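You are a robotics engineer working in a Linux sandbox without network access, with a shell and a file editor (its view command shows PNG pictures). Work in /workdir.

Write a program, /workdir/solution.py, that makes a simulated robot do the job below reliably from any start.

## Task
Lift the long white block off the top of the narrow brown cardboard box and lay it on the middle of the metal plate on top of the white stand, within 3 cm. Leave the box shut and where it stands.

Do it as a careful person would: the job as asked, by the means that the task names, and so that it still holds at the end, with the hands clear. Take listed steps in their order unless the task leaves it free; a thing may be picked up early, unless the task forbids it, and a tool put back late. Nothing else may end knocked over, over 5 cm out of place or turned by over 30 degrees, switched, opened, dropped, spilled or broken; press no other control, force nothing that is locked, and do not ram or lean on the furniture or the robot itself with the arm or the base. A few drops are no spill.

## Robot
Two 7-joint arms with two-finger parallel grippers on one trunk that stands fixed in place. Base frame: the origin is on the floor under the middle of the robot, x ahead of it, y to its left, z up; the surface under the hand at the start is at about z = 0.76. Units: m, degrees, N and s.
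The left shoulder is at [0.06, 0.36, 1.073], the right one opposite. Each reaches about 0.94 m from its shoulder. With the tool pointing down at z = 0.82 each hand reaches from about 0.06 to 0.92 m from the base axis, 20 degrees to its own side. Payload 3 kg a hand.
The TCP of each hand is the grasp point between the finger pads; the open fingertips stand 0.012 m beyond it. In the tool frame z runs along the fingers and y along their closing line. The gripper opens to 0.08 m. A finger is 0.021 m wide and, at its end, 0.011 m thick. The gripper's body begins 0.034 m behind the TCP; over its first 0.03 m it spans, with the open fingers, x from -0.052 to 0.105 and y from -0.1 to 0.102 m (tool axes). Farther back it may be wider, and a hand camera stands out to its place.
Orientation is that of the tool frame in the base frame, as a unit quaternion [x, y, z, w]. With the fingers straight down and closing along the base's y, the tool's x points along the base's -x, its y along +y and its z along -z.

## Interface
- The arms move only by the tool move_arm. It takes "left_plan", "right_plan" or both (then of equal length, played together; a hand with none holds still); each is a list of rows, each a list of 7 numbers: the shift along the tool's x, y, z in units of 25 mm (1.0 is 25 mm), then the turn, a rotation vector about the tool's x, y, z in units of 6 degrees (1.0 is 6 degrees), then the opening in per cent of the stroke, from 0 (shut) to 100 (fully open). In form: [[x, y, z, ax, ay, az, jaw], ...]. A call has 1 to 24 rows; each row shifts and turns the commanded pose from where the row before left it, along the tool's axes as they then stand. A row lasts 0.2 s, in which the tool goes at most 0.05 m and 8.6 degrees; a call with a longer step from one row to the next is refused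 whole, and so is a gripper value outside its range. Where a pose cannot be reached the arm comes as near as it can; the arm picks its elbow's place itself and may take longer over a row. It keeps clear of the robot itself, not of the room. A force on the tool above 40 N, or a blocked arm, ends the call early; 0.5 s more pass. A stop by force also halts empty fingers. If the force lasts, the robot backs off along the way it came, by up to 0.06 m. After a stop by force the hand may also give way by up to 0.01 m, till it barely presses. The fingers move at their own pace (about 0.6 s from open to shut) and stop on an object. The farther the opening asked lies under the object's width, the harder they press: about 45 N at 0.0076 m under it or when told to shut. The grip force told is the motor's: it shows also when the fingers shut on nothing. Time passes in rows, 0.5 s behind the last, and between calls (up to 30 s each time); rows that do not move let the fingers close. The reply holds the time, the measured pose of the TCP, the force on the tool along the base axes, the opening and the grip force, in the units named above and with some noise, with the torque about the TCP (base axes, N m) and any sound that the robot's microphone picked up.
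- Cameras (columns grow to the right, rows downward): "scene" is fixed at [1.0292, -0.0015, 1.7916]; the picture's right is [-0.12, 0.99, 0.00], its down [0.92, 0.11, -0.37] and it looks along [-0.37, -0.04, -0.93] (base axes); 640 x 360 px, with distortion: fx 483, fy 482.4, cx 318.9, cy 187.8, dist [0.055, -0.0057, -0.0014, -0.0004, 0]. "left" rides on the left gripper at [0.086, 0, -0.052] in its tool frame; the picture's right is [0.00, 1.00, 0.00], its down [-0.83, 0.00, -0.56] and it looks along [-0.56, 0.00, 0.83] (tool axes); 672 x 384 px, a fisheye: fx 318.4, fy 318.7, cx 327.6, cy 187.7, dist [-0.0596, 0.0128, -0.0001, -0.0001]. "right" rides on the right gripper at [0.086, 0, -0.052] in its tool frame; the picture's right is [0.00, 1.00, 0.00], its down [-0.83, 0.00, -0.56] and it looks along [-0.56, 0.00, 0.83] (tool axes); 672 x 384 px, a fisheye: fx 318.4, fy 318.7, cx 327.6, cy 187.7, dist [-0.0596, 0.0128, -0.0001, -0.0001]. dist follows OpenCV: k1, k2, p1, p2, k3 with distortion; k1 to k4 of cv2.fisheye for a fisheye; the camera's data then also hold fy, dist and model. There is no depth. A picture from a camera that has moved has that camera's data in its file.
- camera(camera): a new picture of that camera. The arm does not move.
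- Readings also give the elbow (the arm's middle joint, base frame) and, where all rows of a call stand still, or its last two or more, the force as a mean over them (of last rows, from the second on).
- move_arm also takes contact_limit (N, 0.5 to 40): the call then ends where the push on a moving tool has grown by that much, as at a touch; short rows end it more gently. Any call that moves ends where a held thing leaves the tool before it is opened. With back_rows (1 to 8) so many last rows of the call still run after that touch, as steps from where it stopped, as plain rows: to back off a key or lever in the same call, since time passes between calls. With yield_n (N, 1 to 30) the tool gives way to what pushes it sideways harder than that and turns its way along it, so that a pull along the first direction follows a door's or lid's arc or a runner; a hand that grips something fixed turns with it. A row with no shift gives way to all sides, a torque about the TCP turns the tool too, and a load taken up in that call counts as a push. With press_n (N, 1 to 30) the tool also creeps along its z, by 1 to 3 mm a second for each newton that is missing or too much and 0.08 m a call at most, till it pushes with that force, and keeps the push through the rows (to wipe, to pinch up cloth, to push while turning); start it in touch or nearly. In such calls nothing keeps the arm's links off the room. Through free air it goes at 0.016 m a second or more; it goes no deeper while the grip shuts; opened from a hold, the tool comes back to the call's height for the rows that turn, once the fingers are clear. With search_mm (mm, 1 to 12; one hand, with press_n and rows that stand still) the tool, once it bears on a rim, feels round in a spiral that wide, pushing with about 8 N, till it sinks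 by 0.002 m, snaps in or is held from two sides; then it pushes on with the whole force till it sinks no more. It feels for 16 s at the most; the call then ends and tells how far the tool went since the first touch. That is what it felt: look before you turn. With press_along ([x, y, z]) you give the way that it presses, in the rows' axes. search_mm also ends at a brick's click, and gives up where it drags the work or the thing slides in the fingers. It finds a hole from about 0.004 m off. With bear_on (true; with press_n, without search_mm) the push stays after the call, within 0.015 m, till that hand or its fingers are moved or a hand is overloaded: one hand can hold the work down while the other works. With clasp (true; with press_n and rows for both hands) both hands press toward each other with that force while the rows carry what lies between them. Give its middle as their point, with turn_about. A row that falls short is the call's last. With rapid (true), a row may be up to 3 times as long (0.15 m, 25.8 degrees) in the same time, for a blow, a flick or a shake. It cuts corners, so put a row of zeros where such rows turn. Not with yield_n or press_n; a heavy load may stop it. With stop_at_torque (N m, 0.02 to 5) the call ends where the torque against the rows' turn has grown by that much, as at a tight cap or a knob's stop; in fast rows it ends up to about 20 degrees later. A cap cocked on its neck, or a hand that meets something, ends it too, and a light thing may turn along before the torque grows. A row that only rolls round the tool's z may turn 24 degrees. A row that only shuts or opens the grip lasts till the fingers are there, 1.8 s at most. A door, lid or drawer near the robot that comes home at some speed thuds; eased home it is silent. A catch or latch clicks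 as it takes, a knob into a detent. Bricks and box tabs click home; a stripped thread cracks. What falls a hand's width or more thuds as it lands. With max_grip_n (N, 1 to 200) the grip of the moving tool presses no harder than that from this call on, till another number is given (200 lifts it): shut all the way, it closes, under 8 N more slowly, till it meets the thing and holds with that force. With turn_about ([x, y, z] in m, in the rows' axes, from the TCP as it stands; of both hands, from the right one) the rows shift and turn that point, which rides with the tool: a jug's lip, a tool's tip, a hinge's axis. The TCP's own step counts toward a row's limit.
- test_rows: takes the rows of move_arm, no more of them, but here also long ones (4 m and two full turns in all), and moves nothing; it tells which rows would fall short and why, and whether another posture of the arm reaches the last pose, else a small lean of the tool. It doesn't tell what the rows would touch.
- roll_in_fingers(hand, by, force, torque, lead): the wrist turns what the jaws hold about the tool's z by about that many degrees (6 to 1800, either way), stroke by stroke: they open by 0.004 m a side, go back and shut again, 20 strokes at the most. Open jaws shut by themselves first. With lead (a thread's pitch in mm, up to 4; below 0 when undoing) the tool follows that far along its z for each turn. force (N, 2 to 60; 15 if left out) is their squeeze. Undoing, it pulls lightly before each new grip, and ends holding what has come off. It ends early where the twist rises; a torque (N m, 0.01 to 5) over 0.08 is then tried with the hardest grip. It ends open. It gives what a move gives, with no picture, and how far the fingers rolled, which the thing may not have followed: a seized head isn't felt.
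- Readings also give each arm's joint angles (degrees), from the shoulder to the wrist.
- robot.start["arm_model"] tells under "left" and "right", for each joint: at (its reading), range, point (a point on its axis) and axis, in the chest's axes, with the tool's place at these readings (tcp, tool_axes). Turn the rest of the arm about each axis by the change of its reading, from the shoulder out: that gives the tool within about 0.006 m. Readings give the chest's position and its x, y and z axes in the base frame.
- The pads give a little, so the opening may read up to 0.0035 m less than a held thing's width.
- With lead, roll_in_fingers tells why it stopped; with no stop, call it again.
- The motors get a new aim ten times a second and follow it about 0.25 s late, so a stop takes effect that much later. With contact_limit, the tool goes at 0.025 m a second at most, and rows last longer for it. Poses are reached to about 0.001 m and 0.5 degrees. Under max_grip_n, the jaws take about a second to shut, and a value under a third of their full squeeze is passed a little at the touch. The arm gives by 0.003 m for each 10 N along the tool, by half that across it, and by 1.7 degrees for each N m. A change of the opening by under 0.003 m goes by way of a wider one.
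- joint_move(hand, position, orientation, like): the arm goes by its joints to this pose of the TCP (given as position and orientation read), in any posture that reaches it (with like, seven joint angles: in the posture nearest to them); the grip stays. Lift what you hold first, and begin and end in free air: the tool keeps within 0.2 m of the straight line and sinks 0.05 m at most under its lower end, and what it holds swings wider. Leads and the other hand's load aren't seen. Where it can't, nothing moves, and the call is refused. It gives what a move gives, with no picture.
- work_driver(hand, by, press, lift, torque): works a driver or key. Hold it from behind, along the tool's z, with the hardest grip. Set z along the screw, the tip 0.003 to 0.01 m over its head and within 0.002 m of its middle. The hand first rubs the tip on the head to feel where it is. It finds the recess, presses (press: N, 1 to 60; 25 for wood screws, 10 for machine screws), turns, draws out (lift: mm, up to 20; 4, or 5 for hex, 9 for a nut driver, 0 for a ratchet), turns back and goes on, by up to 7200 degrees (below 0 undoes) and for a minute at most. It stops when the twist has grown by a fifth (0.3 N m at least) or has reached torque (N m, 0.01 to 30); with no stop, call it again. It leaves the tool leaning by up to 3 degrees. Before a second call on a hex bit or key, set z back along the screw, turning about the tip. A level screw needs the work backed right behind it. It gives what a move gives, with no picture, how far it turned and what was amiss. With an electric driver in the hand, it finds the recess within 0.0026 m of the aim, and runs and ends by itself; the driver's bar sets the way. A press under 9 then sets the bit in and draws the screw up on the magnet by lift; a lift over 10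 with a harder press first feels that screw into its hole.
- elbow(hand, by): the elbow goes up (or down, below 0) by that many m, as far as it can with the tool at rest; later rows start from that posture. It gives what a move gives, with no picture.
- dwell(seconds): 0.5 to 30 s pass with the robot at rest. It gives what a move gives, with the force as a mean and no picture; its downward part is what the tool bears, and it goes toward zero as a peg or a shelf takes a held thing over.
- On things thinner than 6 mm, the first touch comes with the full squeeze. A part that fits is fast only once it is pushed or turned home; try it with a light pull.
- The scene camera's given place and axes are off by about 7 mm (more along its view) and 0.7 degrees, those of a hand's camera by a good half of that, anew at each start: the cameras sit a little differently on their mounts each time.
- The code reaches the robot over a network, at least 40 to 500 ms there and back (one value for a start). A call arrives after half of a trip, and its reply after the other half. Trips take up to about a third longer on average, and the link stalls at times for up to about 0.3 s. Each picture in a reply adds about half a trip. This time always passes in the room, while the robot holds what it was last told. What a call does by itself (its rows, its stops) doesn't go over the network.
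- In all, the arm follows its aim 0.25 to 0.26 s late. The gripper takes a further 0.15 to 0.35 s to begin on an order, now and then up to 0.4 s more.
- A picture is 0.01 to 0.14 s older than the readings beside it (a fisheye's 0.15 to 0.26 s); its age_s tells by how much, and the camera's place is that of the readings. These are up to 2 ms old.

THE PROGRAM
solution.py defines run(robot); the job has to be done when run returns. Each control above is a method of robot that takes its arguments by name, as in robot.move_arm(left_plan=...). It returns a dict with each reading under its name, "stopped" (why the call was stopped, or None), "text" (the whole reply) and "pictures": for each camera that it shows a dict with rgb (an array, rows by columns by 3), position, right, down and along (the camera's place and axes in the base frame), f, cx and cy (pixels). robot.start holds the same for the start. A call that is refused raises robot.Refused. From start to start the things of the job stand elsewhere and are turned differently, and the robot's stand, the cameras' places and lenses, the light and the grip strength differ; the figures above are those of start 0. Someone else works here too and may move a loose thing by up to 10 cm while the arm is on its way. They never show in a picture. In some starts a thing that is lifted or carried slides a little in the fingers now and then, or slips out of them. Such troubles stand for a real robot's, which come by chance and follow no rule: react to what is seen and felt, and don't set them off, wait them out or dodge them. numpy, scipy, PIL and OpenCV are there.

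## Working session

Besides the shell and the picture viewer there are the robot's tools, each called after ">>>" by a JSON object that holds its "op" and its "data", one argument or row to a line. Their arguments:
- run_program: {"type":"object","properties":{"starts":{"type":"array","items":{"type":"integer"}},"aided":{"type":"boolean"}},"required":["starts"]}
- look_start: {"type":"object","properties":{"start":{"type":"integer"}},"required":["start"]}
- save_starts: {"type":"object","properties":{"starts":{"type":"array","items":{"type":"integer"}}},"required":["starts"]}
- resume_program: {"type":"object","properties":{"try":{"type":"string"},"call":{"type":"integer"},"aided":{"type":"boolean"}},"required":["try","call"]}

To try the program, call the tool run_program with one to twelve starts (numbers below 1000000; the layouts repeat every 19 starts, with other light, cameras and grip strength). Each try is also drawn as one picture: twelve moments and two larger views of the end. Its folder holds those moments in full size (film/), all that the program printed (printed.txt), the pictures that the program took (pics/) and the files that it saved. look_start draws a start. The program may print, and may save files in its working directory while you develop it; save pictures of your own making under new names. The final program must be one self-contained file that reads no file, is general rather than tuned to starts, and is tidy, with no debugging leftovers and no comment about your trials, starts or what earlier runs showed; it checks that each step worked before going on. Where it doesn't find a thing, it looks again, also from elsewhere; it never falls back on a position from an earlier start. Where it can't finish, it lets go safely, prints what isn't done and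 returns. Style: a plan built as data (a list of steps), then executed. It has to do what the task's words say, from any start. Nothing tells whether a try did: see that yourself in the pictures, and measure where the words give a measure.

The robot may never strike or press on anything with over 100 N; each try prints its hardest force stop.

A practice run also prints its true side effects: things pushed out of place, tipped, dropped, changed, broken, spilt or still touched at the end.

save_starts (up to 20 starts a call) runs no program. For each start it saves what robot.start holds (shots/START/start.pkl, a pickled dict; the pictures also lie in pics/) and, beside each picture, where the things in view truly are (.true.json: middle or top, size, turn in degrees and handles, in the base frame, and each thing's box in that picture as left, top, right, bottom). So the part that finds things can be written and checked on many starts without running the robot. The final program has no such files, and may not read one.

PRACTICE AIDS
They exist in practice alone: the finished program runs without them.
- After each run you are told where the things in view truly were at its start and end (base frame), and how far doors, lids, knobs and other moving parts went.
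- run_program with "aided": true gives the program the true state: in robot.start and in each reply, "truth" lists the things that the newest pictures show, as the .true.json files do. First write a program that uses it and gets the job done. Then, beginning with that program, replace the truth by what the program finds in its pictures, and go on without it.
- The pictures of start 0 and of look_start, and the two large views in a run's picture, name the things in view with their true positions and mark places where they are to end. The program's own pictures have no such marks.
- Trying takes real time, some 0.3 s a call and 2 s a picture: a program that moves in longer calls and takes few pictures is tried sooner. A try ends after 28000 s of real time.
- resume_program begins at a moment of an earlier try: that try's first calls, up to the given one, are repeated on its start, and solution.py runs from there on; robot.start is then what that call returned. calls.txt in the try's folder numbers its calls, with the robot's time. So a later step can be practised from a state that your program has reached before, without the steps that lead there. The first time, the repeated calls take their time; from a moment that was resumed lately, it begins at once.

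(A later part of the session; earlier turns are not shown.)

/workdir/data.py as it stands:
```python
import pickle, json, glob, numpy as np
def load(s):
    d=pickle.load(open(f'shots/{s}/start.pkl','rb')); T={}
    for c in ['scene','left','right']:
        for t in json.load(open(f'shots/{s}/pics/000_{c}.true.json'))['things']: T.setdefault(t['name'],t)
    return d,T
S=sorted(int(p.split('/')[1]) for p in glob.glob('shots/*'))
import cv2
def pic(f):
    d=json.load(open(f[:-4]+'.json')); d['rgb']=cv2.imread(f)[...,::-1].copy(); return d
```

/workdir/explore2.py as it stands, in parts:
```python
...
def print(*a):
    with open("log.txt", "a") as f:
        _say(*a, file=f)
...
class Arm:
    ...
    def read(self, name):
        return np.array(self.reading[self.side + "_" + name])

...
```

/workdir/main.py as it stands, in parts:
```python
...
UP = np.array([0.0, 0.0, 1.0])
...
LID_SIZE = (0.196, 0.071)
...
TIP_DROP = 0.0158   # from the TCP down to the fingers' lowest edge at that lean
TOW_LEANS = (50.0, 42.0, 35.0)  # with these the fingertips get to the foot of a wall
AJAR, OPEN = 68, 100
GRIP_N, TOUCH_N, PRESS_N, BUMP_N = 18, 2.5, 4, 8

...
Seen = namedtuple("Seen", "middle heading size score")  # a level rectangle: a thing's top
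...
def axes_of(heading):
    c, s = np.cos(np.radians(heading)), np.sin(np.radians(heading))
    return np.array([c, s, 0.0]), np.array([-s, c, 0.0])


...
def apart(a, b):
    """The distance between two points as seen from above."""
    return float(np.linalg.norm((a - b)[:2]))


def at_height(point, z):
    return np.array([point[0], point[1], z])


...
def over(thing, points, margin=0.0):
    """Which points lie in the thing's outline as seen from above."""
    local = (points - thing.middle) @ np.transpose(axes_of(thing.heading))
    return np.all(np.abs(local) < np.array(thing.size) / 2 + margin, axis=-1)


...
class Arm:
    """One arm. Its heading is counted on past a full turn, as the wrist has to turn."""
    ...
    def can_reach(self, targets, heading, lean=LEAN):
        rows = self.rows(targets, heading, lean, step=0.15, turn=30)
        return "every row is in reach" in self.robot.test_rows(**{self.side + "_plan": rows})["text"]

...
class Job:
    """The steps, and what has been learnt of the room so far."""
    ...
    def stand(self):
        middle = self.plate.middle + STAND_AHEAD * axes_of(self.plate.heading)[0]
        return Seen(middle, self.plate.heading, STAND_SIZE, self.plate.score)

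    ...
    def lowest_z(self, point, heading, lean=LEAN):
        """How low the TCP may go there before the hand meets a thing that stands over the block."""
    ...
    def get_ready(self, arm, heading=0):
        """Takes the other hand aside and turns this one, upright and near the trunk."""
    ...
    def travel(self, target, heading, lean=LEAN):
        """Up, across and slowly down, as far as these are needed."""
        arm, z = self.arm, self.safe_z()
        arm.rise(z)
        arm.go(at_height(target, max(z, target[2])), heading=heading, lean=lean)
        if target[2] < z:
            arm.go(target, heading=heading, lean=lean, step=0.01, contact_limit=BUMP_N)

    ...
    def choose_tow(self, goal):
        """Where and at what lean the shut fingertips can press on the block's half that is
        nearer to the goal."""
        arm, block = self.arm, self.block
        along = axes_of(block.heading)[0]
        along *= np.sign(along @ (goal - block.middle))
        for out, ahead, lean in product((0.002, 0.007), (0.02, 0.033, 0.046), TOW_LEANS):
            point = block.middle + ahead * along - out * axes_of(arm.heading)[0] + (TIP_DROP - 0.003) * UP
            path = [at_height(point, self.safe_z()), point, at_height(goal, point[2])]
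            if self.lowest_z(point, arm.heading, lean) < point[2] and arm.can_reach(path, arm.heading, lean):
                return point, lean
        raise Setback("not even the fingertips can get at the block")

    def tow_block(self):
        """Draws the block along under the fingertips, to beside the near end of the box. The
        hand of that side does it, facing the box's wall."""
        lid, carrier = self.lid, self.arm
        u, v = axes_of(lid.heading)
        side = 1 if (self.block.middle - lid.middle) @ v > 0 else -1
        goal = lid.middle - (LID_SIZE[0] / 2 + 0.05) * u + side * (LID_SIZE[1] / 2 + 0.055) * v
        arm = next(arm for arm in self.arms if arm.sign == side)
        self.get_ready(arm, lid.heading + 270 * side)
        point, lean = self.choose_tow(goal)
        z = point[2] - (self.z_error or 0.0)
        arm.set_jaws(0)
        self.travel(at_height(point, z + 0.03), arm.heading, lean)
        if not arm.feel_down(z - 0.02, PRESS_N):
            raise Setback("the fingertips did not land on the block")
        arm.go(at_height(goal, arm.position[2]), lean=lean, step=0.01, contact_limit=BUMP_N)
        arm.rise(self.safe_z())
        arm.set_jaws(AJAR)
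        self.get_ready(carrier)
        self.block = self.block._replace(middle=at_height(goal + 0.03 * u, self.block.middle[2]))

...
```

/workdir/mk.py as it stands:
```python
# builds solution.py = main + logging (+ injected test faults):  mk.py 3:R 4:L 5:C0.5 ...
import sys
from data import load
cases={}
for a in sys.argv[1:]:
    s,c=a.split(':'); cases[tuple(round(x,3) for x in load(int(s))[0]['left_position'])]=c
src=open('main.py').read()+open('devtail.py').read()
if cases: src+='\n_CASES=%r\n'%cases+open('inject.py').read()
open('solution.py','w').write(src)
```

```bash
cd /workdir && grep -n -A200 INJECT runs/027_start0/log.txt | cut -c1-260 | grep -v "camera" | head -90
```

```text
33:INJECT R6 [0.7024 0.0621 0.9797]
34-   mv 29.3 r [0.7023, 0.0635, 0.9794] 0.0191 14.3  [([0.705, 0.063, 0.971], 0.981)]
35-   mv 30.4 r [0.7024, 0.0634, 0.9794] 0.0476 0.1  [([0.702, -0.03, 0.789], 0.802)]
36-   mv 33.8 r [0.7025, 0.0633, 0.9794] 0.0 0.1  [([0.702, -0.03, 0.789], 0.802)]
37-find the block
38-   dwell {'seconds': 0.5} [([0.702, -0.03, 0.789], 0.802)]
39-   mv 36.2 r [0.7025, 0.0634, 0.9794] 0.0541 0.0  [([0.702, -0.03, 0.789], 0.802)]
41-  -> Seen(middle=array([ 0.7099, -0.0168,  0.8271]), heading=150.64543533325195, size=(0.117, 0.01647851380494975), score=18) 
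42-measure the block
43-   mv 37.2 r [0.7049, 0.0612, 1.0131] 0.0541 0.1  [([0.702, -0.03, 0.789], 0.802)]
44-   mv 38.9 r [0.6639, -0.039, 1.0232] 0.0541 0.0  [([0.702, -0.03, 0.789], 0.802)]
46-   mv 40.4 r [0.6645, 0.058, 1.1181] 0.0541 0.1  [([0.702, -0.03, 0.789], 0.802)]
48-  -> Seen(middle=array([ 0.6999, -0.0335,  0.8115]), heading=150.52593231201172, size=(0.117, 0.0160073691525819), score=18) Seen(middle=array([0.6531, 0.1007, 0.8834]), heading=-3.0, size=(0.196, 0.071), score=0.6049834489822388)
49-make room to grip it
50-   mv 43.5 r [0.5584, -0.2401, 1.1486] 0.0541 0.1  [([0.702, -0.03, 0.789], 0.802)]
51-   mv 48.8 r [0.5603, -0.2383, 1.1493] 0.0541 0.1  [([0.702, -0.03, 0.789], 0.802)]
52-   mv 53.6 r [0.5602, -0.2389, 1.1498] 0.0541 0.1  [([0.702, -0.03, 0.789], 0.802)]
53-   mv 56.8 r [0.5601, -0.2387, 1.1497] 0.0 26.7  [([0.702, -0.03, 0.789], 0.802)]
54-   mv 59.1 r [0.6809, -0.0233, 1.0127] 0.0 26.5  [([0.702, -0.03, 0.789], 0.802)]
55-   mv 66.3 r [0.6823, -0.027, 0.846] 0.0 26.7  [([0.702, -0.03, 0.789], 0.802)]
56-   mv 68.9 r [0.6837, -0.0282, 0.8158] 0.0 26.9 stopped in row 10 (right hand): the force on the tool changed by as much as [([0.702, -0.03, 0.789], 0.802)]
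57-   mv 77.1 r [0.5009, 0.0182, 0.8163] 0.0 27.0  [([0.656, -0.016, 0.785], 0.793)]
58-   mv 78.8 r [0.5008, 0.0205, 1.012] 0.0 27.0  [([0.656, -0.016, 0.785], 0.793)]
59-   mv 80.1 r [0.5008, 0.0207, 1.0117] 0.0544 0.0  [([0.656, -0.016, 0.785], 0.793)]
60-   mv 82.4 r [0.5629, -0.2426, 1.1524] 0.0544 0.1  [([0.656, -0.016, 0.785], 0.793)]
61-   mv 87.8 r [0.5597, -0.2411, 1.1476] 0.0544 0.0  [([0.656, -0.016, 0.785], 0.793)]
62-   mv 91.3 r [0.5582, -0.2396, 1.1471] 0.0544 0.1  [([0.656, -0.016, 0.785], 0.793)]
63-   mv 94.2 r [0.4931, -0.0146, 1.0224] 0.0544 0.0  [([0.656, -0.016, 0.785], 0.793)]
65-   mv 99.9 r [0.6628, 0.0602, 1.1187] 0.0544 0.1  [([0.656, -0.016, 0.785], 0.793)]
67-get over the block
68-  !! OutOfReach("the hand can't get at the block where it lies")
69-  -> Seen(middle=array([ 0.6527, -0.0152,  0.8008]), heading=-39.0, size=(0.117, 0.024), score=0.6665517687797546) Seen(middle=array([0.6533, 0.1047, 0.8834]), heading=-3.0, size=(0.196, 0.071), score=0.6063001751899719)
70-find the block
72-   mv 102.0 r [0.6217, 0.0305, 1.0932] 0.0544 0.0  [([0.656, -0.016, 0.785], 0.793)]
74-  -> Seen(middle=array([ 0.6537, -0.0175,  0.8008]), heading=-39.0, size=(0.117, 0.024), score=0.7273343801498413) Seen(middle=array([0.6533, 0.1047, 0.8834]), heading=-3.0, size=(0.196, 0.071), score=0.6063001751899719)
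75-measure the block
76-   mv 108.3 r [0.6102, -0.0435, 1.0226] 0.0544 0.0  [([0.656, -0.016, 0.785], 0.793)]
78-   mv 115.6 r [0.6652, 0.0611, 1.1211] 0.0544 0.0  [([0.656, -0.016, 0.785], 0.793)]
80-  -> Seen(middle=array([ 0.6538, -0.0167,  0.8008]), heading=-39.0, size=(0.117, 0.024), score=0.7110481262207031) Seen(middle=array([0.6532, 0.1027, 0.8834]), heading=-3.0, size=(0.196, 0.071), score=0.6052612066268921)
81-make room to grip it
82-   mv 118.9 r [0.5587, -0.2412, 1.1498] 0.0544 0.2  [([0.656, -0.016, 0.785], 0.793)]
83-   mv 124.3 r [0.5593, -0.2401, 1.148] 0.0544 0.0  [([0.656, -0.016, 0.785], 0.793)]
84-   mv 128.8 r [0.559, -0.24, 1.1477] 0.0544 0.1  [([0.656, -0.016, 0.785], 0.793)]
85-   mv 132.2 r [0.5596, -0.2399, 1.1482] 0.0 0.6  [([0.656, -0.016, 0.785], 0.793)]
86-   mv 134.6 r [0.6369, -0.0073, 1.0111] 0.0 0.3  [([0.656, -0.016, 0.785], 0.793)]
87-   mv 142.1 r [0.6385, -0.005, 0.8362] 0.0 1.0  [([0.656, -0.016, 0.785], 0.793)]
88-   mv 144.8 r [0.6397, -0.0047, 0.8066] 0.0 0.5 stopped in row 10 (right hand): the force on the tool changed by as much as [([0.657, -0.016, 0.785], 0.793)]
89-   mv 151.0 r [0.502, 0.0201, 0.8062] 0.0 0.9  [([0.519, 0.009, 0.785], 0.793)]
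90-   mv 152.8 r [0.5012, 0.0201, 1.0115] 0.0 0.9  [([0.519, 0.008, 0.785], 0.793)]
91-   mv 154.2 r [0.5007, 0.0207, 1.0125] 0.0545 0.0  [([0.519, 0.008, 0.785], 0.793)]
92-   mv 156.3 r [0.559, -0.2435, 1.1472] 0.0545 0.0  [([0.519, 0.008, 0.785], 0.793)]
93-   mv 161.7 r [0.5603, -0.2383, 1.1506] 0.0545 0.0  [([0.519, 0.008, 0.785], 0.793)]
94-   mv 165.4 r [0.5613, -0.2368, 1.1514] 0.0545 0.1  [([0.519, 0.008, 0.785], 0.793)]
95-   mv 168.3 r [0.4901, -0.0148, 1.0229] 0.0545 0.0  [([0.519, 0.008, 0.785], 0.793)]
97-   mv 175.3 r [0.6643, 0.0593, 1.1215] 0.0545 0.1  [([0.519, 0.008, 0.785], 0.793)]
99-get over the block
100-  !! OutOfReach("the hand can't get at the block where it lies")
101-  -> Seen(middle=array([0.5163, 0.0082, 0.8008]), heading=-39.0, size=(0.117, 0.024), score=0.7523622512817383) Seen(middle=array([0.6533, 0.1047, 0.8834]), heading=-3.0, size=(0.196, 0.071), score=0.6054810881614685)
102-find the block
104-   mv 177.5 r [0.6225, 0.0322, 1.0912] 0.0545 0.0  [([0.519, 0.008, 0.785], 0.793)]
106-  -> Seen(middle=array([0.5184, 0.0068, 0.8008]), heading=-39.0, size=(0.117, 0.024), score=0.629435658454895) Seen(middle=array([0.6533, 0.1047, 0.8834]), heading=-3.0, size=(0.196, 0.071), score=0.6054810881614685)
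107-measure the block
108-   mv 183.9 r [0.4776, -0.0253, 1.0249] 0.0545 0.0  [([0.519, 0.008, 0.785], 0.793)]
110-   mv 191.3 r [0.6661, 0.061, 1.1171] 0.0545 0.0  [([0.519, 0.008, 0.785], 0.793)]
112-  -> Seen(middle=array([0.5165, 0.0062, 0.8008]), heading=-39.0, size=(0.117, 0.024), score=0.7295402884483337) Seen(middle=array([0.6533, 0.1047, 0.8834]), heading=-3.0, size=(0.196, 0.071), score=0.6002553105354309)
113-make room to grip it
114-   mv 194.7 r [0.5593, -0.2418, 1.1497] 0.0545 0.1  [([0.519, 0.008, 0.785], 0.793)]
115-   mv 200.0 r [0.5585, -0.241, 1.1509] 0.0545 0.1  [([0.519, 0.008, 0.785], 0.793)]
116-   mv 204.8 r [0.559, -0.2403, 1.1514] 0.0545 0.1  [([0.519, 0.008, 0.785], 0.793)]
117-   mv 208.2 r [0.5592, -0.2404, 1.1507] 0.0001 17.9  [([0.519, 0.008, 0.785], 0.793)]
118-   mv 210.4 r [0.4997, 0.0143, 1.015] 0.0001 17.9  [([0.519, 0.008, 0.785], 0.793)]
119-   mv 218.2 r [0.5016, 0.0189, 0.834] 0.0001 17.8  [([0.519, 0.008, 0.785], 0.793)]
120-   mv 220.7 r [0.5022, 0.0188, 0.8064] 0.0001 17.9 stopped in row 10 (right hand): the force on the tool changed by as much as [([0.52, 0.008, 0.785], 0.793)]
121-   mv 221.5 r [0.5008, 0.0209, 0.8065] 0.0001 18.1  [([0.519, 0.01, 0.785], 0.794)]
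122-   mv 223.2 r [0.4978, 0.0209, 1.0092] 0.0001 17.6  [([0.518, 0.01, 0.785], 0.793)]
123-   mv 224.6 r [0.4977, 0.021, 1.0091] 0.0539 0.1  [([0.518, 0.01, 0.785], 0.793)]
124-   mv 226.7 r [0.5619, -0.2398, 1.1534] 0.0539 0.1  [([0.518, 0.01, 0.785], 0.793)]
125-   mv 232.1 r [0.5622, -0.2384, 1.1518] 0.0539 0.0  [([0.518, 0.01, 0.785], 0.793)]
126-   mv 235.8 r [0.5612, -0.2377, 1.15] 0.0539 0.1  [([0.518, 0.01, 0.785], 0.793)]
127-   mv 238.7 r [0.4937, -0.0109, 1.0233] 0.0539 0.0  [([0.518, 0.01, 0.785], 0.793)]
129-   mv 245.0 r [0.6637, 0.0585, 1.1197] 0.0539 0.1  [([0.518, 0.01, 0.785], 0.793)]
131-get over the block
132-  !! OutOfReach("the hand can't get at the block where it lies")
133-  -> Seen(middle=array([0.5157, 0.0098, 0.8008]), heading=-39.0, size=(0.117, 0.024), score=0.7440326809883118) Seen(middle=array([0.6533, 0.1047, 0.8834]), heading=-3.0, size=(0.196, 0.071), score=0.6147286891937256)
134-find the block
136-   mv 247.8 r [0.6218, 0.0306, 1.0936] 0.0539 0.1  [([0.518, 0.01, 0.785], 0.793)]
138-  -> Seen(middle=array([0.519 , 0.0067, 0.8008]), heading=-36.0, size=(0.117, 0.024), score=0.4912145137786865) Seen(middle=array([0.6533, 0.1047, 0.8834]), heading=-3.0, size=(0.196, 0.071), score=0.6147286891937256)
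139-measure the block
140-   mv 253.3 r [0.4814, -0.025, 1.0229] 0.0539 0.0  [([0.518, 0.01, 0.785], 0.793)]
142-   mv 260.6 r [0.6643, 0.0605, 1.1168] 0.0539 0.1  [([0.518, 0.01, 0.785], 0.793)]
```

View /workdir/runs/027_start0/film.png

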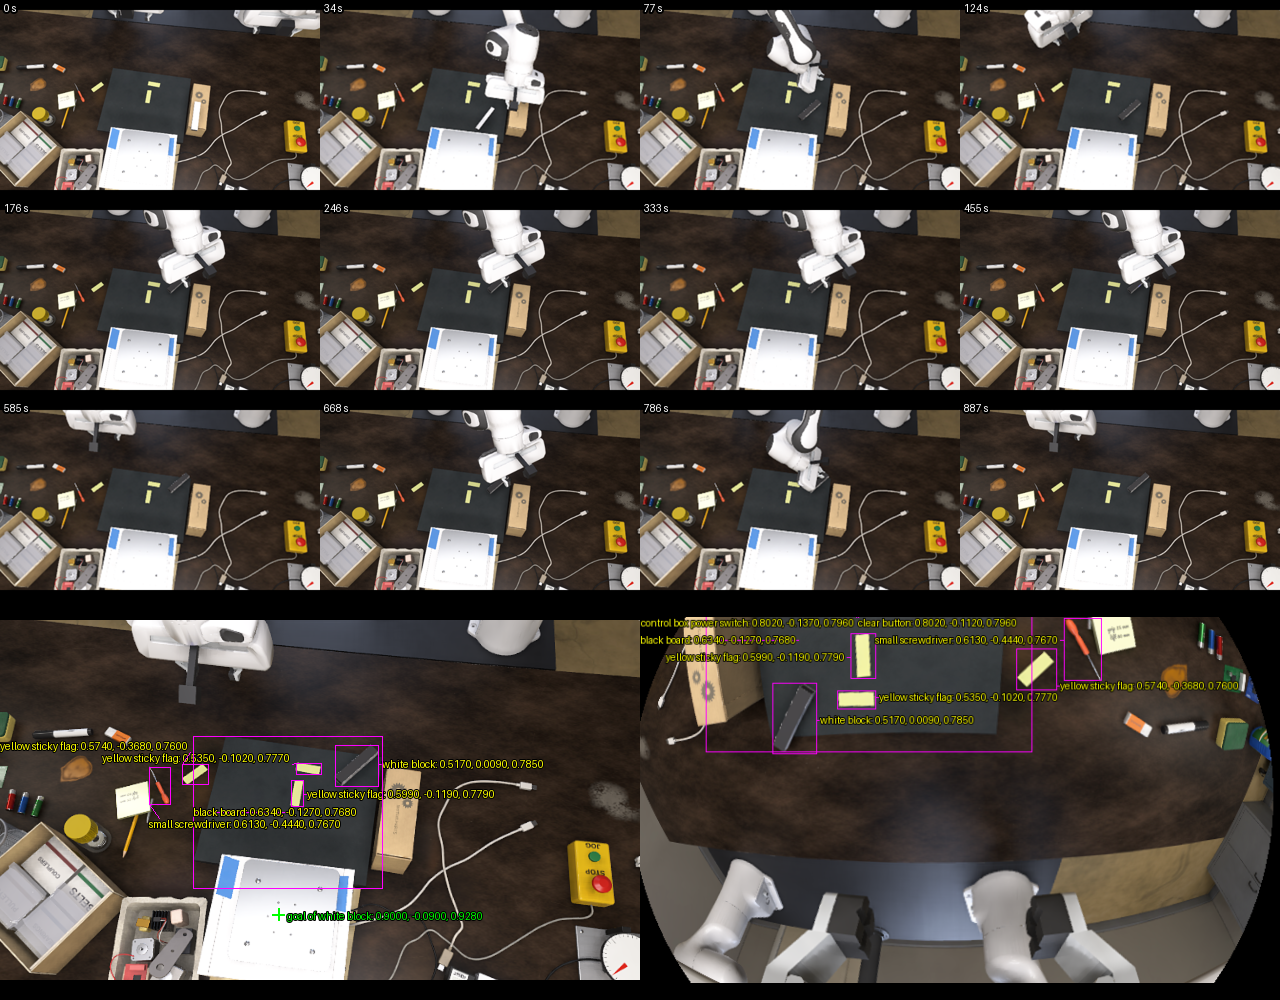

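```bash
cd /workdir && grep -A14 INJECT runs/027_start13/log.txt | cut -c1-250 | grep -E "INJECT|->"; cat > t23.py <<'E'
import numpy as np, main as m
from itertools import product
from data import load
rng=np.random.default_rng(0)
class A: 
    sign=-1; shoulder=np.array([0.06,-0.36,1.073]); heading=0
    outward=m.Arm.outward
def job(T):
    j=m.Job.__new__(m.Job); j.arm=A()
    pl=T['mounting plate']; c=np.array(pl.get('centre',pl.get('top')))
    j.plate=m.Seen(np.array([c[0],c[1],0.928]),0.,(0.18,0.18),9)
    b=np.array(T['cardboard box']['centre']); j.lid=m.Seen(np.array([b[0],b[1],0.875]),-3.,m.LID_SIZE,1)
    return j
def grippable(j,block):
    j.block=block; outward=j.arm.outward(block.middle)
    hs=[h for h in block.heading%180+180*np.arange(-3,3) if -70<(h-outward)*-1<290]
    least=float(np.clip(m.apart(j.arm.shoulder,j.plate.middle)-m.REACH,0,0.045))
    return any(j.lowest_z(block.middle-b*m.axes_of(h)[0],h)<block.middle[2] for h in hs for b in np.linspace(least,0.046,5))
def towable(j,block,turns,aheads=(0.02,0.033,0.046)):
    j.block=block; lid=j.lid; u,v=m.axes_of(lid.heading)
    goal=lid.middle-(0.098+0.05)*u-(0.0355+0.055)*v
    along=m.axes_of(block.heading)[0]; along*=np.sign(along@(goal-block.middle))
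    for t in turns:
        h=lid.heading+90-t
        for out,ahead,lean in product((0.002,0.007),aheads,m.TOW_LEANS):
            p=block.middle+ahead*along-out*m.axes_of(h)[0]+(m.TIP_DROP-0.003)*m.UP
            if j.lowest_z(p,h,lean)<p[2]: return True
    return False
if __name__=='__main__':
    res=[]
    for s in range(19):
        d,T=load(s)
        if 'cardboard box' not in T or 'mounting plate' not in T: continue
        j=job(T); o=np.array(T['white block']['centre'])
        for k in range(60):
            f=rng.uniform(); p=o+f*(j.plate.middle-o); p[:2]+=rng.normal(0,0.012,2); p[2]=0.793
            if m.over(j.lid,p) or m.over(j.stand(),p): res.append((1,1,1,1,1)); continue
            h=f*j.arm.outward(j.plate.middle)+rng.normal(0,15)
            b=m.Seen(p,h,(0.117,0.024),1)
            ends=np.array([p+s_*0.058*m.axes_of(h)[0] for s_ in(-1,1)])
            # push out of the walls
            for _ in range(40):
                ends=np.array([b.middle+s_*0.058*m.axes_of(h)[0] for s_ in(-1,0,1)])
                if m.over(j.lid,ends,0.012).any(): b=b._replace(middle=b.middle+[0,-0.003,0])
                elif m.over(j.stand(),ends,0.0).any(): b=b._replace(middle=b.middle+[-0.003,0,0])
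                else: break
            g=grippable(j,b)
            res.append((0,g,g or towable(j,b,(0,)),g or towable(j,b,(0,15,30)),g or towable(j,b,(0,15,30,45,60,90),(0.02,0.033,0.046,0.052))))
    print(len(res),np.mean(res,0))
    d,T=load(0); j=job(T); u,v=m.axes_of(-3)
    for a,c in ((0.05,0.055),(0.06,0.07),(0.07,0.075),(0.08,0.08),(0.05,0.09),(0.09,0.055)):
        goal=j.lid.middle-(0.098+a)*u-(0.0355+c)*v; goal[2]=0.793
        bad=[]
        for h in range(-90,90,6):
            al=m.axes_of(h)[0]; al*=np.sign(al@np.array([-0.15,-0.03,0]))
            if not all(grippable(j,m.Seen(goal-k*al,h,(0.117,0.024),1)) for k in (0.02,0.046)): bad.append(h)
        print(a,c,goal,bad)
E
python3 t23.py
```

```text
INJECT C0.4 [0.7468 0.0888 0.9758]
  -> Seen(middle=array([0.7441, 0.088 , 0.8017]), heading=5.921535491943359, size=(0.117, 0.024312902312592772), score=13) 
960 [0.56770833 0.57604167 0.70625    0.86041667 0.89791667]
0.05 0.055 [0.50446642 0.02236975 0.793     ] [-36, -30, -24]
0.06 0.07 [0.49369509 0.00791367 0.793     ] []
0.07 0.075 [0.48344711 0.00344388 0.793     ] []
0.08 0.08 [ 0.47319914 -0.00102591  0.793     ] []
0.05 0.09 [ 0.50263467 -0.01258229  0.793     ] []
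0.09 0.055 [0.46452124 0.02446319 0.793     ] []
```

```bash
cd /workdir && cat main.py > solution.py && cat >> solution.py <<'E'

def run(robot):
    job=Job(robot); arm=job.arms[0]
    for base,hs in ((0,(87,72,57,42,27)),(-273,(-273,-288,-303,-318))):
        job.get_ready(arm,base); job.plate=Seen(np.array([0.9,-0.04,0.928]),0,(0.18,0.18),9)
        for p,g in (([0.70,0.08],[0.5,0.05]),([0.70,-0.07],[0.5,-0.1]),([0.76,-0.02],[0.55,-0.05]),([0.70,0.14],[0.5,0.1])):
            p=np.array([*p,0.805]); g=np.array([*g,0.805])
            print(base,p[:2],{h:''.join('Y' if arm.can_reach([at_height(p,1.008),p,g],h,l) else '-' for l in TOW_LEANS) for h in hs})
E
```

```text
(no output)
```

>>> {"op": "run_program", "data": {
  "starts": [13],
  "aided": true
}}

```text
start 13: the program ran to its end; ended at 42 s after 114 calls; force stops 0; side effects: none; picture: runs/028_start13/film.png
truly, at the start (base frame, m): white block middle [0.649, 0.174, 0.883]; mounting plate top [0.9, -0.04, 0.928], turned -90.0 degrees; cardboard box lid middle [0.661, 0.155, 0.874], turned to -0.0 degrees (shut 0.0, open 150.0); yellow sticky flag middle [0.599, -0.069, 0.779], turned 178.0 degrees; yellow sticky flag middle [0.535, -0.052, 0.777], turned 85.0 degrees; black board middle [0.634, -0.077, 0.768], turned -92.0 degrees; flat usb plug middle [0.516, 0.456, 0.764], turned -5.0 degrees; cardboard box middle [0.657, 0.155, 0.816], turned -93.0 degrees; yellow sticky flag middle [0.574, -0.318, 0.76], turned 138.0 degrees; usb lead middle [0.666, 0.304, 0.764]; data plug middle [0.612, 0.455, 0.764], turned 30.0 degrees; small screwdriver middle [0.613, -0.394, 0.767], turned -53.0 degrees
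truly, at the end (base frame, m): white block middle [0.649, 0.174, 0.883]; mounting plate top [0.9, -0.04, 0.928], turned -90.0 degrees; yellow sticky flag middle [0.574, -0.318, 0.76], turned 138.0 degrees; yellow sticky flag middle [0.599, -0.069, 0.779], turned 178.0 degrees; small screwdriver middle [0.613, -0.394, 0.767], turned -53.0 degrees; yellow sticky flag middle [0.535, -0.052, 0.777], turned 85.0 degrees; black board middle [0.634, -0.077, 0.768], turned -92.0 degrees; driver bit middle [0.679, -0.399, 0.763], turned -88.0 degrees; yellow jar lid middle [0.761, -0.494, 0.844], turned -90.0 degrees; sticky note pad middle [0.66, -0.439, 0.769], turned -70.0 degrees; flat usb plug middle [0.516, 0.456, 0.764], turned -5.0 degrees
truly, parts that move: cardboard box lid turns from 0 (shut) to 150 (open) degrees: -0 at the start, -0 to -0 on the way, -0 at the end
0 [0.7  0.08] {87: '---', 72: 'YYY', 57: '-YY', 42: 'YYY', 27: 'YYY'}
0 [ 0.7  -0.07] {87: '---', 72: 'YYY', 57: 'YYY', 42: 'YYY', 27: 'YYY'}
0 [ 0.76 -0.02] {87: '---', 72: '-YY', 57: 'YYY', 42: '-YY', 27: 'YYY'}
0 [0.7  0.14] {87: '---', 72: 'YYY', 57: '-YY', 42: '-YY', 27: 'YYY'}
-273 [0.7  0.08] {-273: 'YYY', -288: 'YYY', -303: 'YYY', -318: 'Y--'}
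-273 [ 0.7  -0.07] {-273: 'YYY', -288: 'YYY', -303: 'YYY', -318: 'YYY'}
-273 [ 0.76 -0.02] {-273: 'YYY', -288: 'YYY', -303: 'YYY', -318: 'YYY'}
-273 [0.7  0.14] {-273: 'YYY', -288: 'YYY', -303: 'YY-', -318: 'Y--'}
```

```bash
cd /workdir && python3 - <<'E'
s=open('main.py').read()
def rep(a,b):
    global s
    assert s.count(a)==1,a
    s=s.replace(a,b)
rep('''TOW_LEANS = (50.0, 42.0, 35.0)  # with these the fingertips get to the foot of a wall
''','''TOW_LEANS = (50.0, 42.0, 35.0)  # with these the fingertips get to the foot of a wall
TOW_TURNS = (0.0, 15.0, 30.0)   # and with these toward a corner
''')
rep('''        """Where and at what lean the shut fingertips can press on the block's half that is
        nearer to the goal."""''','''        """Where, and at what heading and lean, the shut fingertips can press on the block's
        half that is nearer to the goal."""''')
rep('''        for out, ahead, lean in product((0.002, 0.007), (0.02, 0.033, 0.046), TOW_LEANS):
            point = block.middle + ahead * along - out * axes_of(arm.heading)[0] + (TIP_DROP - 0.003) * UP
''','''        for turn, out, ahead, lean in product(TOW_TURNS, (0.002, 0.007), (0.02, 0.033, 0.046), TOW_LEANS):
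            heading = arm.heading + arm.sign * turn
            point = block.middle + ahead * along - out * axes_of(heading)[0] + (TIP_DROP - 0.003) * UP
''')
rep('''            if self.lowest_z(point, arm.heading, lean) < point[2] and arm.can_reach(path, arm.heading, lean):
                return point, lean
''','''            if self.lowest_z(point, heading, lean) < point[2] and arm.can_reach(path, heading, lean):
                return point, heading, lean
''')
rep("(LID_SIZE[0] / 2 + 0.05) * u + side * (LID_SIZE[1] / 2 + 0.055) * v","(LID_SIZE[0] / 2 + 0.06) * u + side * (LID_SIZE[1] / 2 + 0.075) * v")
rep("        point, lean = self.choose_tow(goal)\n","        point, heading, lean = self.choose_tow(goal)\n")
rep("self.travel(at_height(point, z + 0.03), arm.heading, lean)","self.travel(at_height(point, z + 0.03), heading, lean)")
open('main.py','w').write(s)
E
python3 mk.py 13:C0.4 0:R6 4:C0.45 9:C0.55 16:C0.35 7:L3
```

```text
(no output)
```

>>> {"op": "run_program", "data": {
  "starts": [13,0,4,9,16,7],
  "aided": true
}}

```text
start 13: the program ran to its end; ended at 444 s after 219 calls; force stops 0; side effects: white block was dropped, not set down; picture: runs/029_start13/film.png
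truly, at the start (base frame, m): white block middle [0.649, 0.174, 0.883]; mounting plate top [0.9, -0.04, 0.928], turned -90.0 degrees; cardboard box lid middle [0.661, 0.155, 0.874], turned to -0.0 degrees (shut 0.0, open 150.0); yellow sticky flag middle [0.599, -0.069, 0.779], turned 178.0 degrees; yellow sticky flag middle [0.535, -0.052, 0.777], turned 85.0 degrees; black board middle [0.634, -0.077, 0.768], turned -92.0 degrees; flat usb plug middle [0.516, 0.456, 0.764], turned -5.0 degrees; cardboard box middle [0.657, 0.155, 0.816], turned -93.0 degrees; yellow sticky flag middle [0.574, -0.318, 0.76], turned 138.0 degrees; usb lead middle [0.666, 0.304, 0.764]; data plug middle [0.612, 0.455, 0.764], turned 30.0 degrees; small screwdriver middle [0.613, -0.394, 0.767], turned -53.0 degrees
truly, at the end (base frame, m): white block middle [0.755, 0.09, 0.785]; mounting plate top [0.9, -0.04, 0.928], turned -90.0 degrees; yellow sticky flag middle [0.574, -0.318, 0.76], turned 138.0 degrees; yellow sticky flag middle [0.599, -0.069, 0.779], turned 178.0 degrees; small screwdriver middle [0.613, -0.394, 0.767], turned -53.0 degrees; yellow sticky flag middle [0.535, -0.052, 0.777], turned 85.0 degrees; black board middle [0.634, -0.077, 0.768], turned -92.0 degrees; driver bit middle [0.679, -0.399, 0.763], turned -88.0 degrees; yellow jar lid middle [0.761, -0.494, 0.844], turned -90.0 degrees; sticky note pad middle [0.66, -0.439, 0.769], turned -70.0 degrees; flat usb plug middle [0.516, 0.456, 0.764], turned -5.0 degrees
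truly, parts that move: cardboard box lid turns from 0 (shut) to 150 (open) degrees: -0 at the start, -0 to -0 on the way, -0 at the end; self test button slides from 0 (shut) to 2 (open) mm: -0 at the start, -0 to -0 on the way, -0 at the end; home button slides from 0 (shut) to 2 (open) mm: -0 at the start, -0 to -0 on the way, -0 at the end; clear button slides from 0 (shut) to 2 (open) mm: -0 at the start, -0 to -0 on the way, -0 at the end; control box power switch turns from -9 (shut) to 9 (open) degrees: 9 at the start, 9 to 9 on the way, 9 at the end
Could not carry the block: test release C0.4.
Could not make room to grip it: not even the fingertips can get at the block.
Could not make room to grip it: not even the fingertips can get at the block.
Could not make room to grip it: not even the fingertips can get at the block.
Could not make room to grip it: not even the fingertips can get at the block.
Could not make room to grip it: not even the fingertips can get at the block.
Could not make room to grip it: not even the fingertips can get at the block.
Could not make room to grip it: not even the fingertips can get at the block.
Could not make room to grip it: not even the fingertips can get at the block.
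Could not make room to grip it: not even the fingertips can get at the block.
Could not make room to grip it: not even the fingertips can get at the block.
Could not make room to grip it: not even the fingertips can get at the block.
Could not make room to grip it: not even the fingertips can get at the block.
Not done: make room to grip it, get over the block, reach the block, grip the block, lift the block, carry the block, lay the block on the plate, check where it lies, withdraw.

start 0: the program ran to its end; ended at 137 s after 75 calls; force stops 0; side effects: none; picture: runs/029_start0/film.png
truly, at the start (base frame, m): white block middle [0.705, 0.092, 0.883]; mounting plate top [0.9, -0.09, 0.928], turned -90.0 degrees; cardboard box lid middle [0.661, 0.105, 0.874], turned to -0.0 degrees (shut 0.0, open 150.0); yellow sticky flag middle [0.535, -0.102, 0.777], turned 85.0 degrees; yellow sticky flag middle [0.599, -0.119, 0.779], turned 178.0 degrees; black board middle [0.634, -0.127, 0.768], turned -92.0 degrees; cardboard box middle [0.657, 0.105, 0.816], turned -93.0 degrees
truly, at the end (base frame, m): white block middle [0.898, -0.092, 0.936]; mounting plate top [0.9, -0.09, 0.928], turned -90.0 degrees; yellow sticky flag middle [0.599, -0.119, 0.779], turned 178.0 degrees; yellow sticky flag middle [0.535, -0.102, 0.777], turned 85.0 degrees; black board middle [0.634, -0.127, 0.768], turned -92.0 degrees; yellow sticky flag middle [0.574, -0.368, 0.76], turned 138.0 degrees; small screwdriver middle [0.613, -0.444, 0.767], turned -53.0 degrees; control box power switch middle [0.802, -0.137, 0.796], turned to 9.0 degrees (shut -9.0, open 9.0); clear button middle [0.802, -0.112, 0.796], slid to -0.0 (shut 0.0, open 0.002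)
truly, parts that move: cardboard box lid turns from 0 (shut) to 150 (open) degrees: -0 at the start, -0 to -0 on the way, -0 at the end; control box power switch turns from -9 (shut) to 9 (open) degrees: 9 at the start, 9 to 9 on the way, 9 at the end; self test button slides from 0 (shut) to 2 (open) mm: -0 at the start, -0 to -0 on the way, -0 at the end; home button slides from 0 (shut) to 2 (open) mm: -0 at the start, -0 to -0 on the way, -0 at the end; clear button slides from 0 (shut) to 2 (open) mm: -0 at the start, -0 to -0 on the way, -0 at the end
Could not carry the block: test release R6.
The block lies 0.2 cm from the plate's middle.
Done.

start 4: the program ran to its end; ended at 969 s after 454 calls; force stops 0; side effects: white block was dropped, not set down; picture: runs/029_start4/film.png
truly, at the start (base frame, m): white block middle [0.627, -0.016, 0.883]; mounting plate top [0.9, -0.19, 0.928], turned -90.0 degrees; cardboard box lid middle [0.661, 0.005, 0.874], turned to -0.0 degrees (shut 0.0, open 150.0); cardboard box middle [0.657, 0.005, 0.816], turned -93.0 degrees; yellow sticky flag middle [0.599, -0.219, 0.779], turned 178.0 degrees; black board middle [0.634, -0.227, 0.768], turned -92.0 degrees; yellow sticky flag middle [0.535, -0.202, 0.777], turned 85.0 degrees; usb lead middle [0.666, 0.154, 0.764]; flat usb plug middle [0.516, 0.306, 0.764], turned -5.0 degrees; data plug middle [0.612, 0.305, 0.764], turned 30.0 degrees; yellow sticky flag middle [0.574, -0.468, 0.76], turned 138.0 degrees; data lead middle [0.767, 0.092, 0.766]; white stand middle [0.958, -0.195, 0.844], turned -90.0 degrees; control box middle [0.88, -0.198, 0.798], turned -90.0 degrees; small screwdriver middle [0.613, -0.544, 0.767],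 turned -53.0 degrees
truly, at the end (base frame, m): white block middle [0.761, -0.096, 0.83]; mounting plate top [0.9, -0.19, 0.928], turned -90.0 degrees; yellow sticky flag middle [0.599, -0.219, 0.779], turned 178.0 degrees; yellow sticky flag middle [0.535, -0.202, 0.777], turned 85.0 degrees; cardboard box lid middle [0.661, 0.005, 0.874], turned to -0.0 degrees (shut 0.0, open 150.0); black board middle [0.634, -0.227, 0.768], turned -92.0 degrees; control box power switch middle [0.802, -0.237, 0.796], turned to 9.0 degrees (shut -9.0, open 9.0); clear button middle [0.802, -0.212, 0.796], slid to -0.0 (shut 0.0, open 0.002); home button middle [0.802, -0.19, 0.797], slid to -0.0 (shut 0.0, open 0.002); cardboard box middle [0.657, 0.005, 0.816], turned -93.0 degrees; self test button middle [0.802, -0.166, 0.798], slid to -0.0 (shut 0.0, open 0.002)
truly, parts that move: cardboard box lid turns from 0 (shut) to 150 (open) degrees: -0 at the start, -0 to -0 on the way, -0 at the end; self test button slides from 0 (shut) to 2 (open) mm: -0 at the start, -0 to -0 on the way, -0 at the end; home button slides from 0 (shut) to 2 (open) mm: -0 at the start, -0 to -0 on the way, -0 at the end; clear button slides from 0 (shut) to 2 (open) mm: -0 at the start, -0 to -0 on the way, -0 at the end; control box power switch turns from -9 (shut) to 9 (open) degrees: 9 at the start, 9 to 9 on the way, 9 at the end; jog button slides from 0 (shut) to 3 (open) mm: -0 at the start, -0 to -0 on the way, -0 at the end; red stop knob slides from 0 (shut) to 7 (open) mm: 0 at the start, 0 to 0 on the way, 0 at the end
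Could not carry the block: test release C0.45.
Could not measure the block: the block isn't where it seemed to be.
Could not measure the block: the block isn't where it seemed to be.
Could not measure the block: the block isn't where it seemed to be.
Could not measure the block: the block isn't where it seemed to be.
Could not find the block: the block isn't seen.
Could not make room to grip it: stopped in row 9 (left hand): the force on the tool changed by as much as was asked; the commanded pose now lies on the row's line, as far along as the tool got.
Could not measure the block: the block isn't where it seemed to be.
Could not make room to grip it: stopped in row 11 (left hand): the force on the tool changed by as much as was asked; the commanded pose now lies on the row's line, as far along as the tool got.
Could not find the block: the block isn't seen.
Could not measure the block: the block isn't where it seemed to be.
Could not find the block: the block isn't seen.
Could not measure the block: the block isn't where it seemed to be.
Not done: measure the block, make room to grip it, get over the block, reach the block, grip the block, lift the block, carry the block, lay the block on the plate, check where it lies, withdraw.

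start 9: the program ran to its end; ended at 163 s after 78 calls; force stops 0; side effects: none; picture: runs/029_start9/film.png
truly, at the start (base frame, m): white block middle [0.679, 0.002, 0.883]; mounting plate top [0.9, -0.19, 0.928], turned -90.0 degrees; cardboard box lid middle [0.661, 0.005, 0.874], turned to -0.0 degrees (shut 0.0, open 150.0); yellow sticky flag middle [0.574, -0.468, 0.76], turned 138.0 degrees; yellow sticky flag middle [0.599, -0.219, 0.779], turned 178.0 degrees; black board middle [0.634, -0.227, 0.768], turned -92.0 degrees; yellow sticky flag middle [0.535, -0.202, 0.777], turned 85.0 degrees; small screwdriver middle [0.613, -0.544, 0.767], turned -53.0 degrees; data plug middle [0.612, 0.305, 0.764], turned 30.0 degrees; flat usb plug middle [0.516, 0.306, 0.764], turned -5.0 degrees; usb lead middle [0.666, 0.154, 0.764]; driver bit middle [0.679, -0.549, 0.763], turned -88.0 degrees; jog button middle [0.68, 0.42, 0.803], slid to -0.0 (shut 0.0, open 0.003); yellow jar lid middle [0.761, -0.644, 0.844], turned -90.0 degrees; red stop knob middle [0.742, 0.42, 0.819], slid to 0.0 (shut 0.0, open 0.007); control box power switch middle [0.802, -0.237, 0.796], turned to 9.0 degrees (shut -9.0, open 9.0)
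truly, at the end (base frame, m): white block middle [0.901, -0.197, 0.936]; mounting plate top [0.9, -0.19, 0.928], turned -90.0 degrees; yellow sticky flag middle [0.599, -0.219, 0.779], turned 178.0 degrees; yellow sticky flag middle [0.535, -0.202, 0.777], turned 85.0 degrees; cardboard box lid middle [0.661, 0.005, 0.874], turned to -0.0 degrees (shut 0.0, open 150.0); black board middle [0.634, -0.227, 0.768], turned -92.0 degrees; control box power switch middle [0.802, -0.237, 0.796], turned to 9.0 degrees (shut -9.0, open 9.0); clear button middle [0.802, -0.212, 0.796], slid to -0.0 (shut 0.0, open 0.002); home button middle [0.802, -0.19, 0.797], slid to -0.0 (shut 0.0, open 0.002); cardboard box middle [0.657, 0.005, 0.816], turned -93.0 degrees; self test button middle [0.802, -0.166, 0.798], slid to -0.0 (shut 0.0, open 0.002)
truly, parts that move: cardboard box lid turns from 0 (shut) to 150 (open) degrees: -0 at the start, -0 to -0 on the way, -0 at the end; jog button slides from 0 (shut) to 3 (open) mm: -0 at the start, -0 to -0 on the way, -0 at the end; red stop knob slides from 0 (shut) to 7 (open) mm: 0 at the start, 0 to 0 on the way, 0 at the end; control box power switch turns from -9 (shut) to 9 (open) degrees: 9 at the start, 9 to 9 on the way, 9 at the end; self test button slides from 0 (shut) to 2 (open) mm: -0 at the start, -0 to -0 on the way, -0 at the end; home button slides from 0 (shut) to 2 (open) mm: -0 at the start, -0 to -0 on the way, -0 at the end; clear button slides from 0 (shut) to 2 (open) mm: -0 at the start, -0 to -0 on the way, -0 at the end
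Could not carry the block: test release C0.55.
The block lies 0.7 cm from the plate's middle.
Done.

start 16: the program ran to its end; ended at 191 s after 78 calls; force stops 0; side effects: none; picture: runs/029_start16/film.png
truly, at the start (base frame, m): white block middle [0.712, 0.093, 0.883]; mounting plate top [0.9, -0.09, 0.928], turned -90.0 degrees; cardboard box lid middle [0.661, 0.105, 0.874], turned to -0.0 degrees (shut 0.0, open 150.0); cardboard box middle [0.657, 0.105, 0.816], turned -93.0 degrees; usb lead middle [0.666, 0.254, 0.764]; data lead middle [0.767, 0.192, 0.766]; yellow sticky flag middle [0.599, -0.119, 0.779], turned 178.0 degrees; data plug middle [0.612, 0.405, 0.764], turned 30.0 degrees; black board middle [0.634, -0.127, 0.768], turned -92.0 degrees; flat usb plug middle [0.516, 0.406, 0.764], turned -5.0 degrees; yellow sticky flag middle [0.535, -0.102, 0.777], turned 85.0 degrees; yellow sticky flag middle [0.574, -0.368, 0.76], turned 138.0 degrees
truly, at the end (base frame, m): white block middle [0.896, -0.1, 0.936]; mounting plate top [0.9, -0.09, 0.928], turned -90.0 degrees; yellow sticky flag middle [0.599, -0.119, 0.779], turned 178.0 degrees; yellow sticky flag middle [0.535, -0.102, 0.777], turned 85.0 degrees; black board middle [0.634, -0.127, 0.768], turned -92.0 degrees; yellow sticky flag middle [0.574, -0.368, 0.76], turned 138.0 degrees; small screwdriver middle [0.613, -0.444, 0.767], turned -53.0 degrees; control box power switch middle [0.802, -0.137, 0.796], turned to 9.0 degrees (shut -9.0, open 9.0); clear button middle [0.802, -0.112, 0.796], slid to -0.0 (shut 0.0, open 0.002); flat usb plug middle [0.516, 0.406, 0.764], turned -5.0 degrees
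truly, parts that move: cardboard box lid turns from 0 (shut) to 150 (open) degrees: -0 at the start, -0 to -0 on the way, -0 at the end; control box power switch turns from -9 (shut) to 9 (open) degrees: 9 at the start, 9 to 9 on the way, 9 at the end; self test button slides from 0 (shut) to 2 (open) mm: -0 at the start, -0 to -0 on the way, -0 at the end; home button slides from 0 (shut) to 2 (open) mm: -0 at the start, -0 to -0 on the way, -0 at the end; clear button slides from 0 (shut) to 2 (open) mm: -0 at the start, -0 to -0 on the way, -0 at the end
Could not carry the block: test release C0.35.
The block lies 1.2 cm from the plate's middle.
Done.

start 7: the program ran to its end; ended at 222 s after 116 calls; force stops 0; side effects: none; picture: runs/029_start7/film.png
truly, at the start (base frame, m): white block middle [0.706, 0.034, 0.883]; mounting plate top [0.9, -0.14, 0.928], turned -90.0 degrees; cardboard box lid middle [0.661, 0.055, 0.874], turned to -0.0 degrees (shut 0.0, open 150.0); yellow sticky flag middle [0.599, -0.169, 0.779], turned 178.0 degrees; yellow sticky flag middle [0.535, -0.152, 0.777], turned 85.0 degrees; black board middle [0.634, -0.177, 0.768], turned -92.0 degrees; cardboard box middle [0.657, 0.055, 0.816], turned -93.0 degrees; usb lead middle [0.666, 0.204, 0.764]; yellow sticky flag middle [0.574, -0.418, 0.76], turned 138.0 degrees; data plug middle [0.612, 0.355, 0.764], turned 30.0 degrees; red stop knob middle [0.742, 0.47, 0.819], slid to 0.0 (shut 0.0, open 0.007); data lead middle [0.767, 0.142, 0.766]; jog button middle [0.68, 0.47, 0.803], slid to -0.0 (shut 0.0, open 0.003); small screwdriver middle [0.613, -0.494, 0.767], turned -53.0 degrees; flat usb plug middle [0.516, 0.356, 0.764], turned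 -5.0 degrees
truly, at the end (base frame, m): white block middle [0.894, -0.137, 0.936]; mounting plate top [0.9, -0.14, 0.928], turned -90.0 degrees; yellow sticky flag middle [0.599, -0.169, 0.779], turned 178.0 degrees; yellow sticky flag middle [0.535, -0.152, 0.777], turned 85.0 degrees; black board middle [0.634, -0.177, 0.768], turned -92.0 degrees; cardboard box lid middle [0.661, 0.055, 0.874], turned to -0.0 degrees (shut 0.0, open 150.0); yellow sticky flag middle [0.574, -0.418, 0.76], turned 138.0 degrees; control box power switch middle [0.802, -0.187, 0.796], turned to 9.0 degrees (shut -9.0, open 9.0); clear button middle [0.802, -0.162, 0.796], slid to -0.0 (shut 0.0, open 0.002); home button middle [0.802, -0.14, 0.797], slid to -0.0 (shut 0.0, open 0.002); self test button middle [0.802, -0.116, 0.798], slid to -0.0 (shut 0.0, open 0.002)
truly, parts that move: cardboard box lid turns from 0 (shut) to 150 (open) degrees: -0 at the start, -0 to -0 on the way, -0 at the end; red stop knob slides from 0 (shut) to 7 (open) mm: 0 at the start, 0 to 0 on the way, 0 at the end; jog button slides from 0 (shut) to 3 (open) mm: -0 at the start, -0 to -0 on the way, -0 at the end; control box power switch turns from -9 (shut) to 9 (open) degrees: 9 at the start, 9 to 9 on the way, 9 at the end; self test button slides from 0 (shut) to 2 (open) mm: -0 at the start, -0 to -0 on the way, -0 at the end; home button slides from 0 (shut) to 2 (open) mm: -0 at the start, -0 to -0 on the way, -0 at the end; clear button slides from 0 (shut) to 2 (open) mm: -0 at the start, -0 to -0 on the way, -0 at the end
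Could not carry the block: test release L3.
Could not get over the block: the hand can't get at the block where it lies.
The block lies 0.3 cm from the plate's middle.
Done.
```

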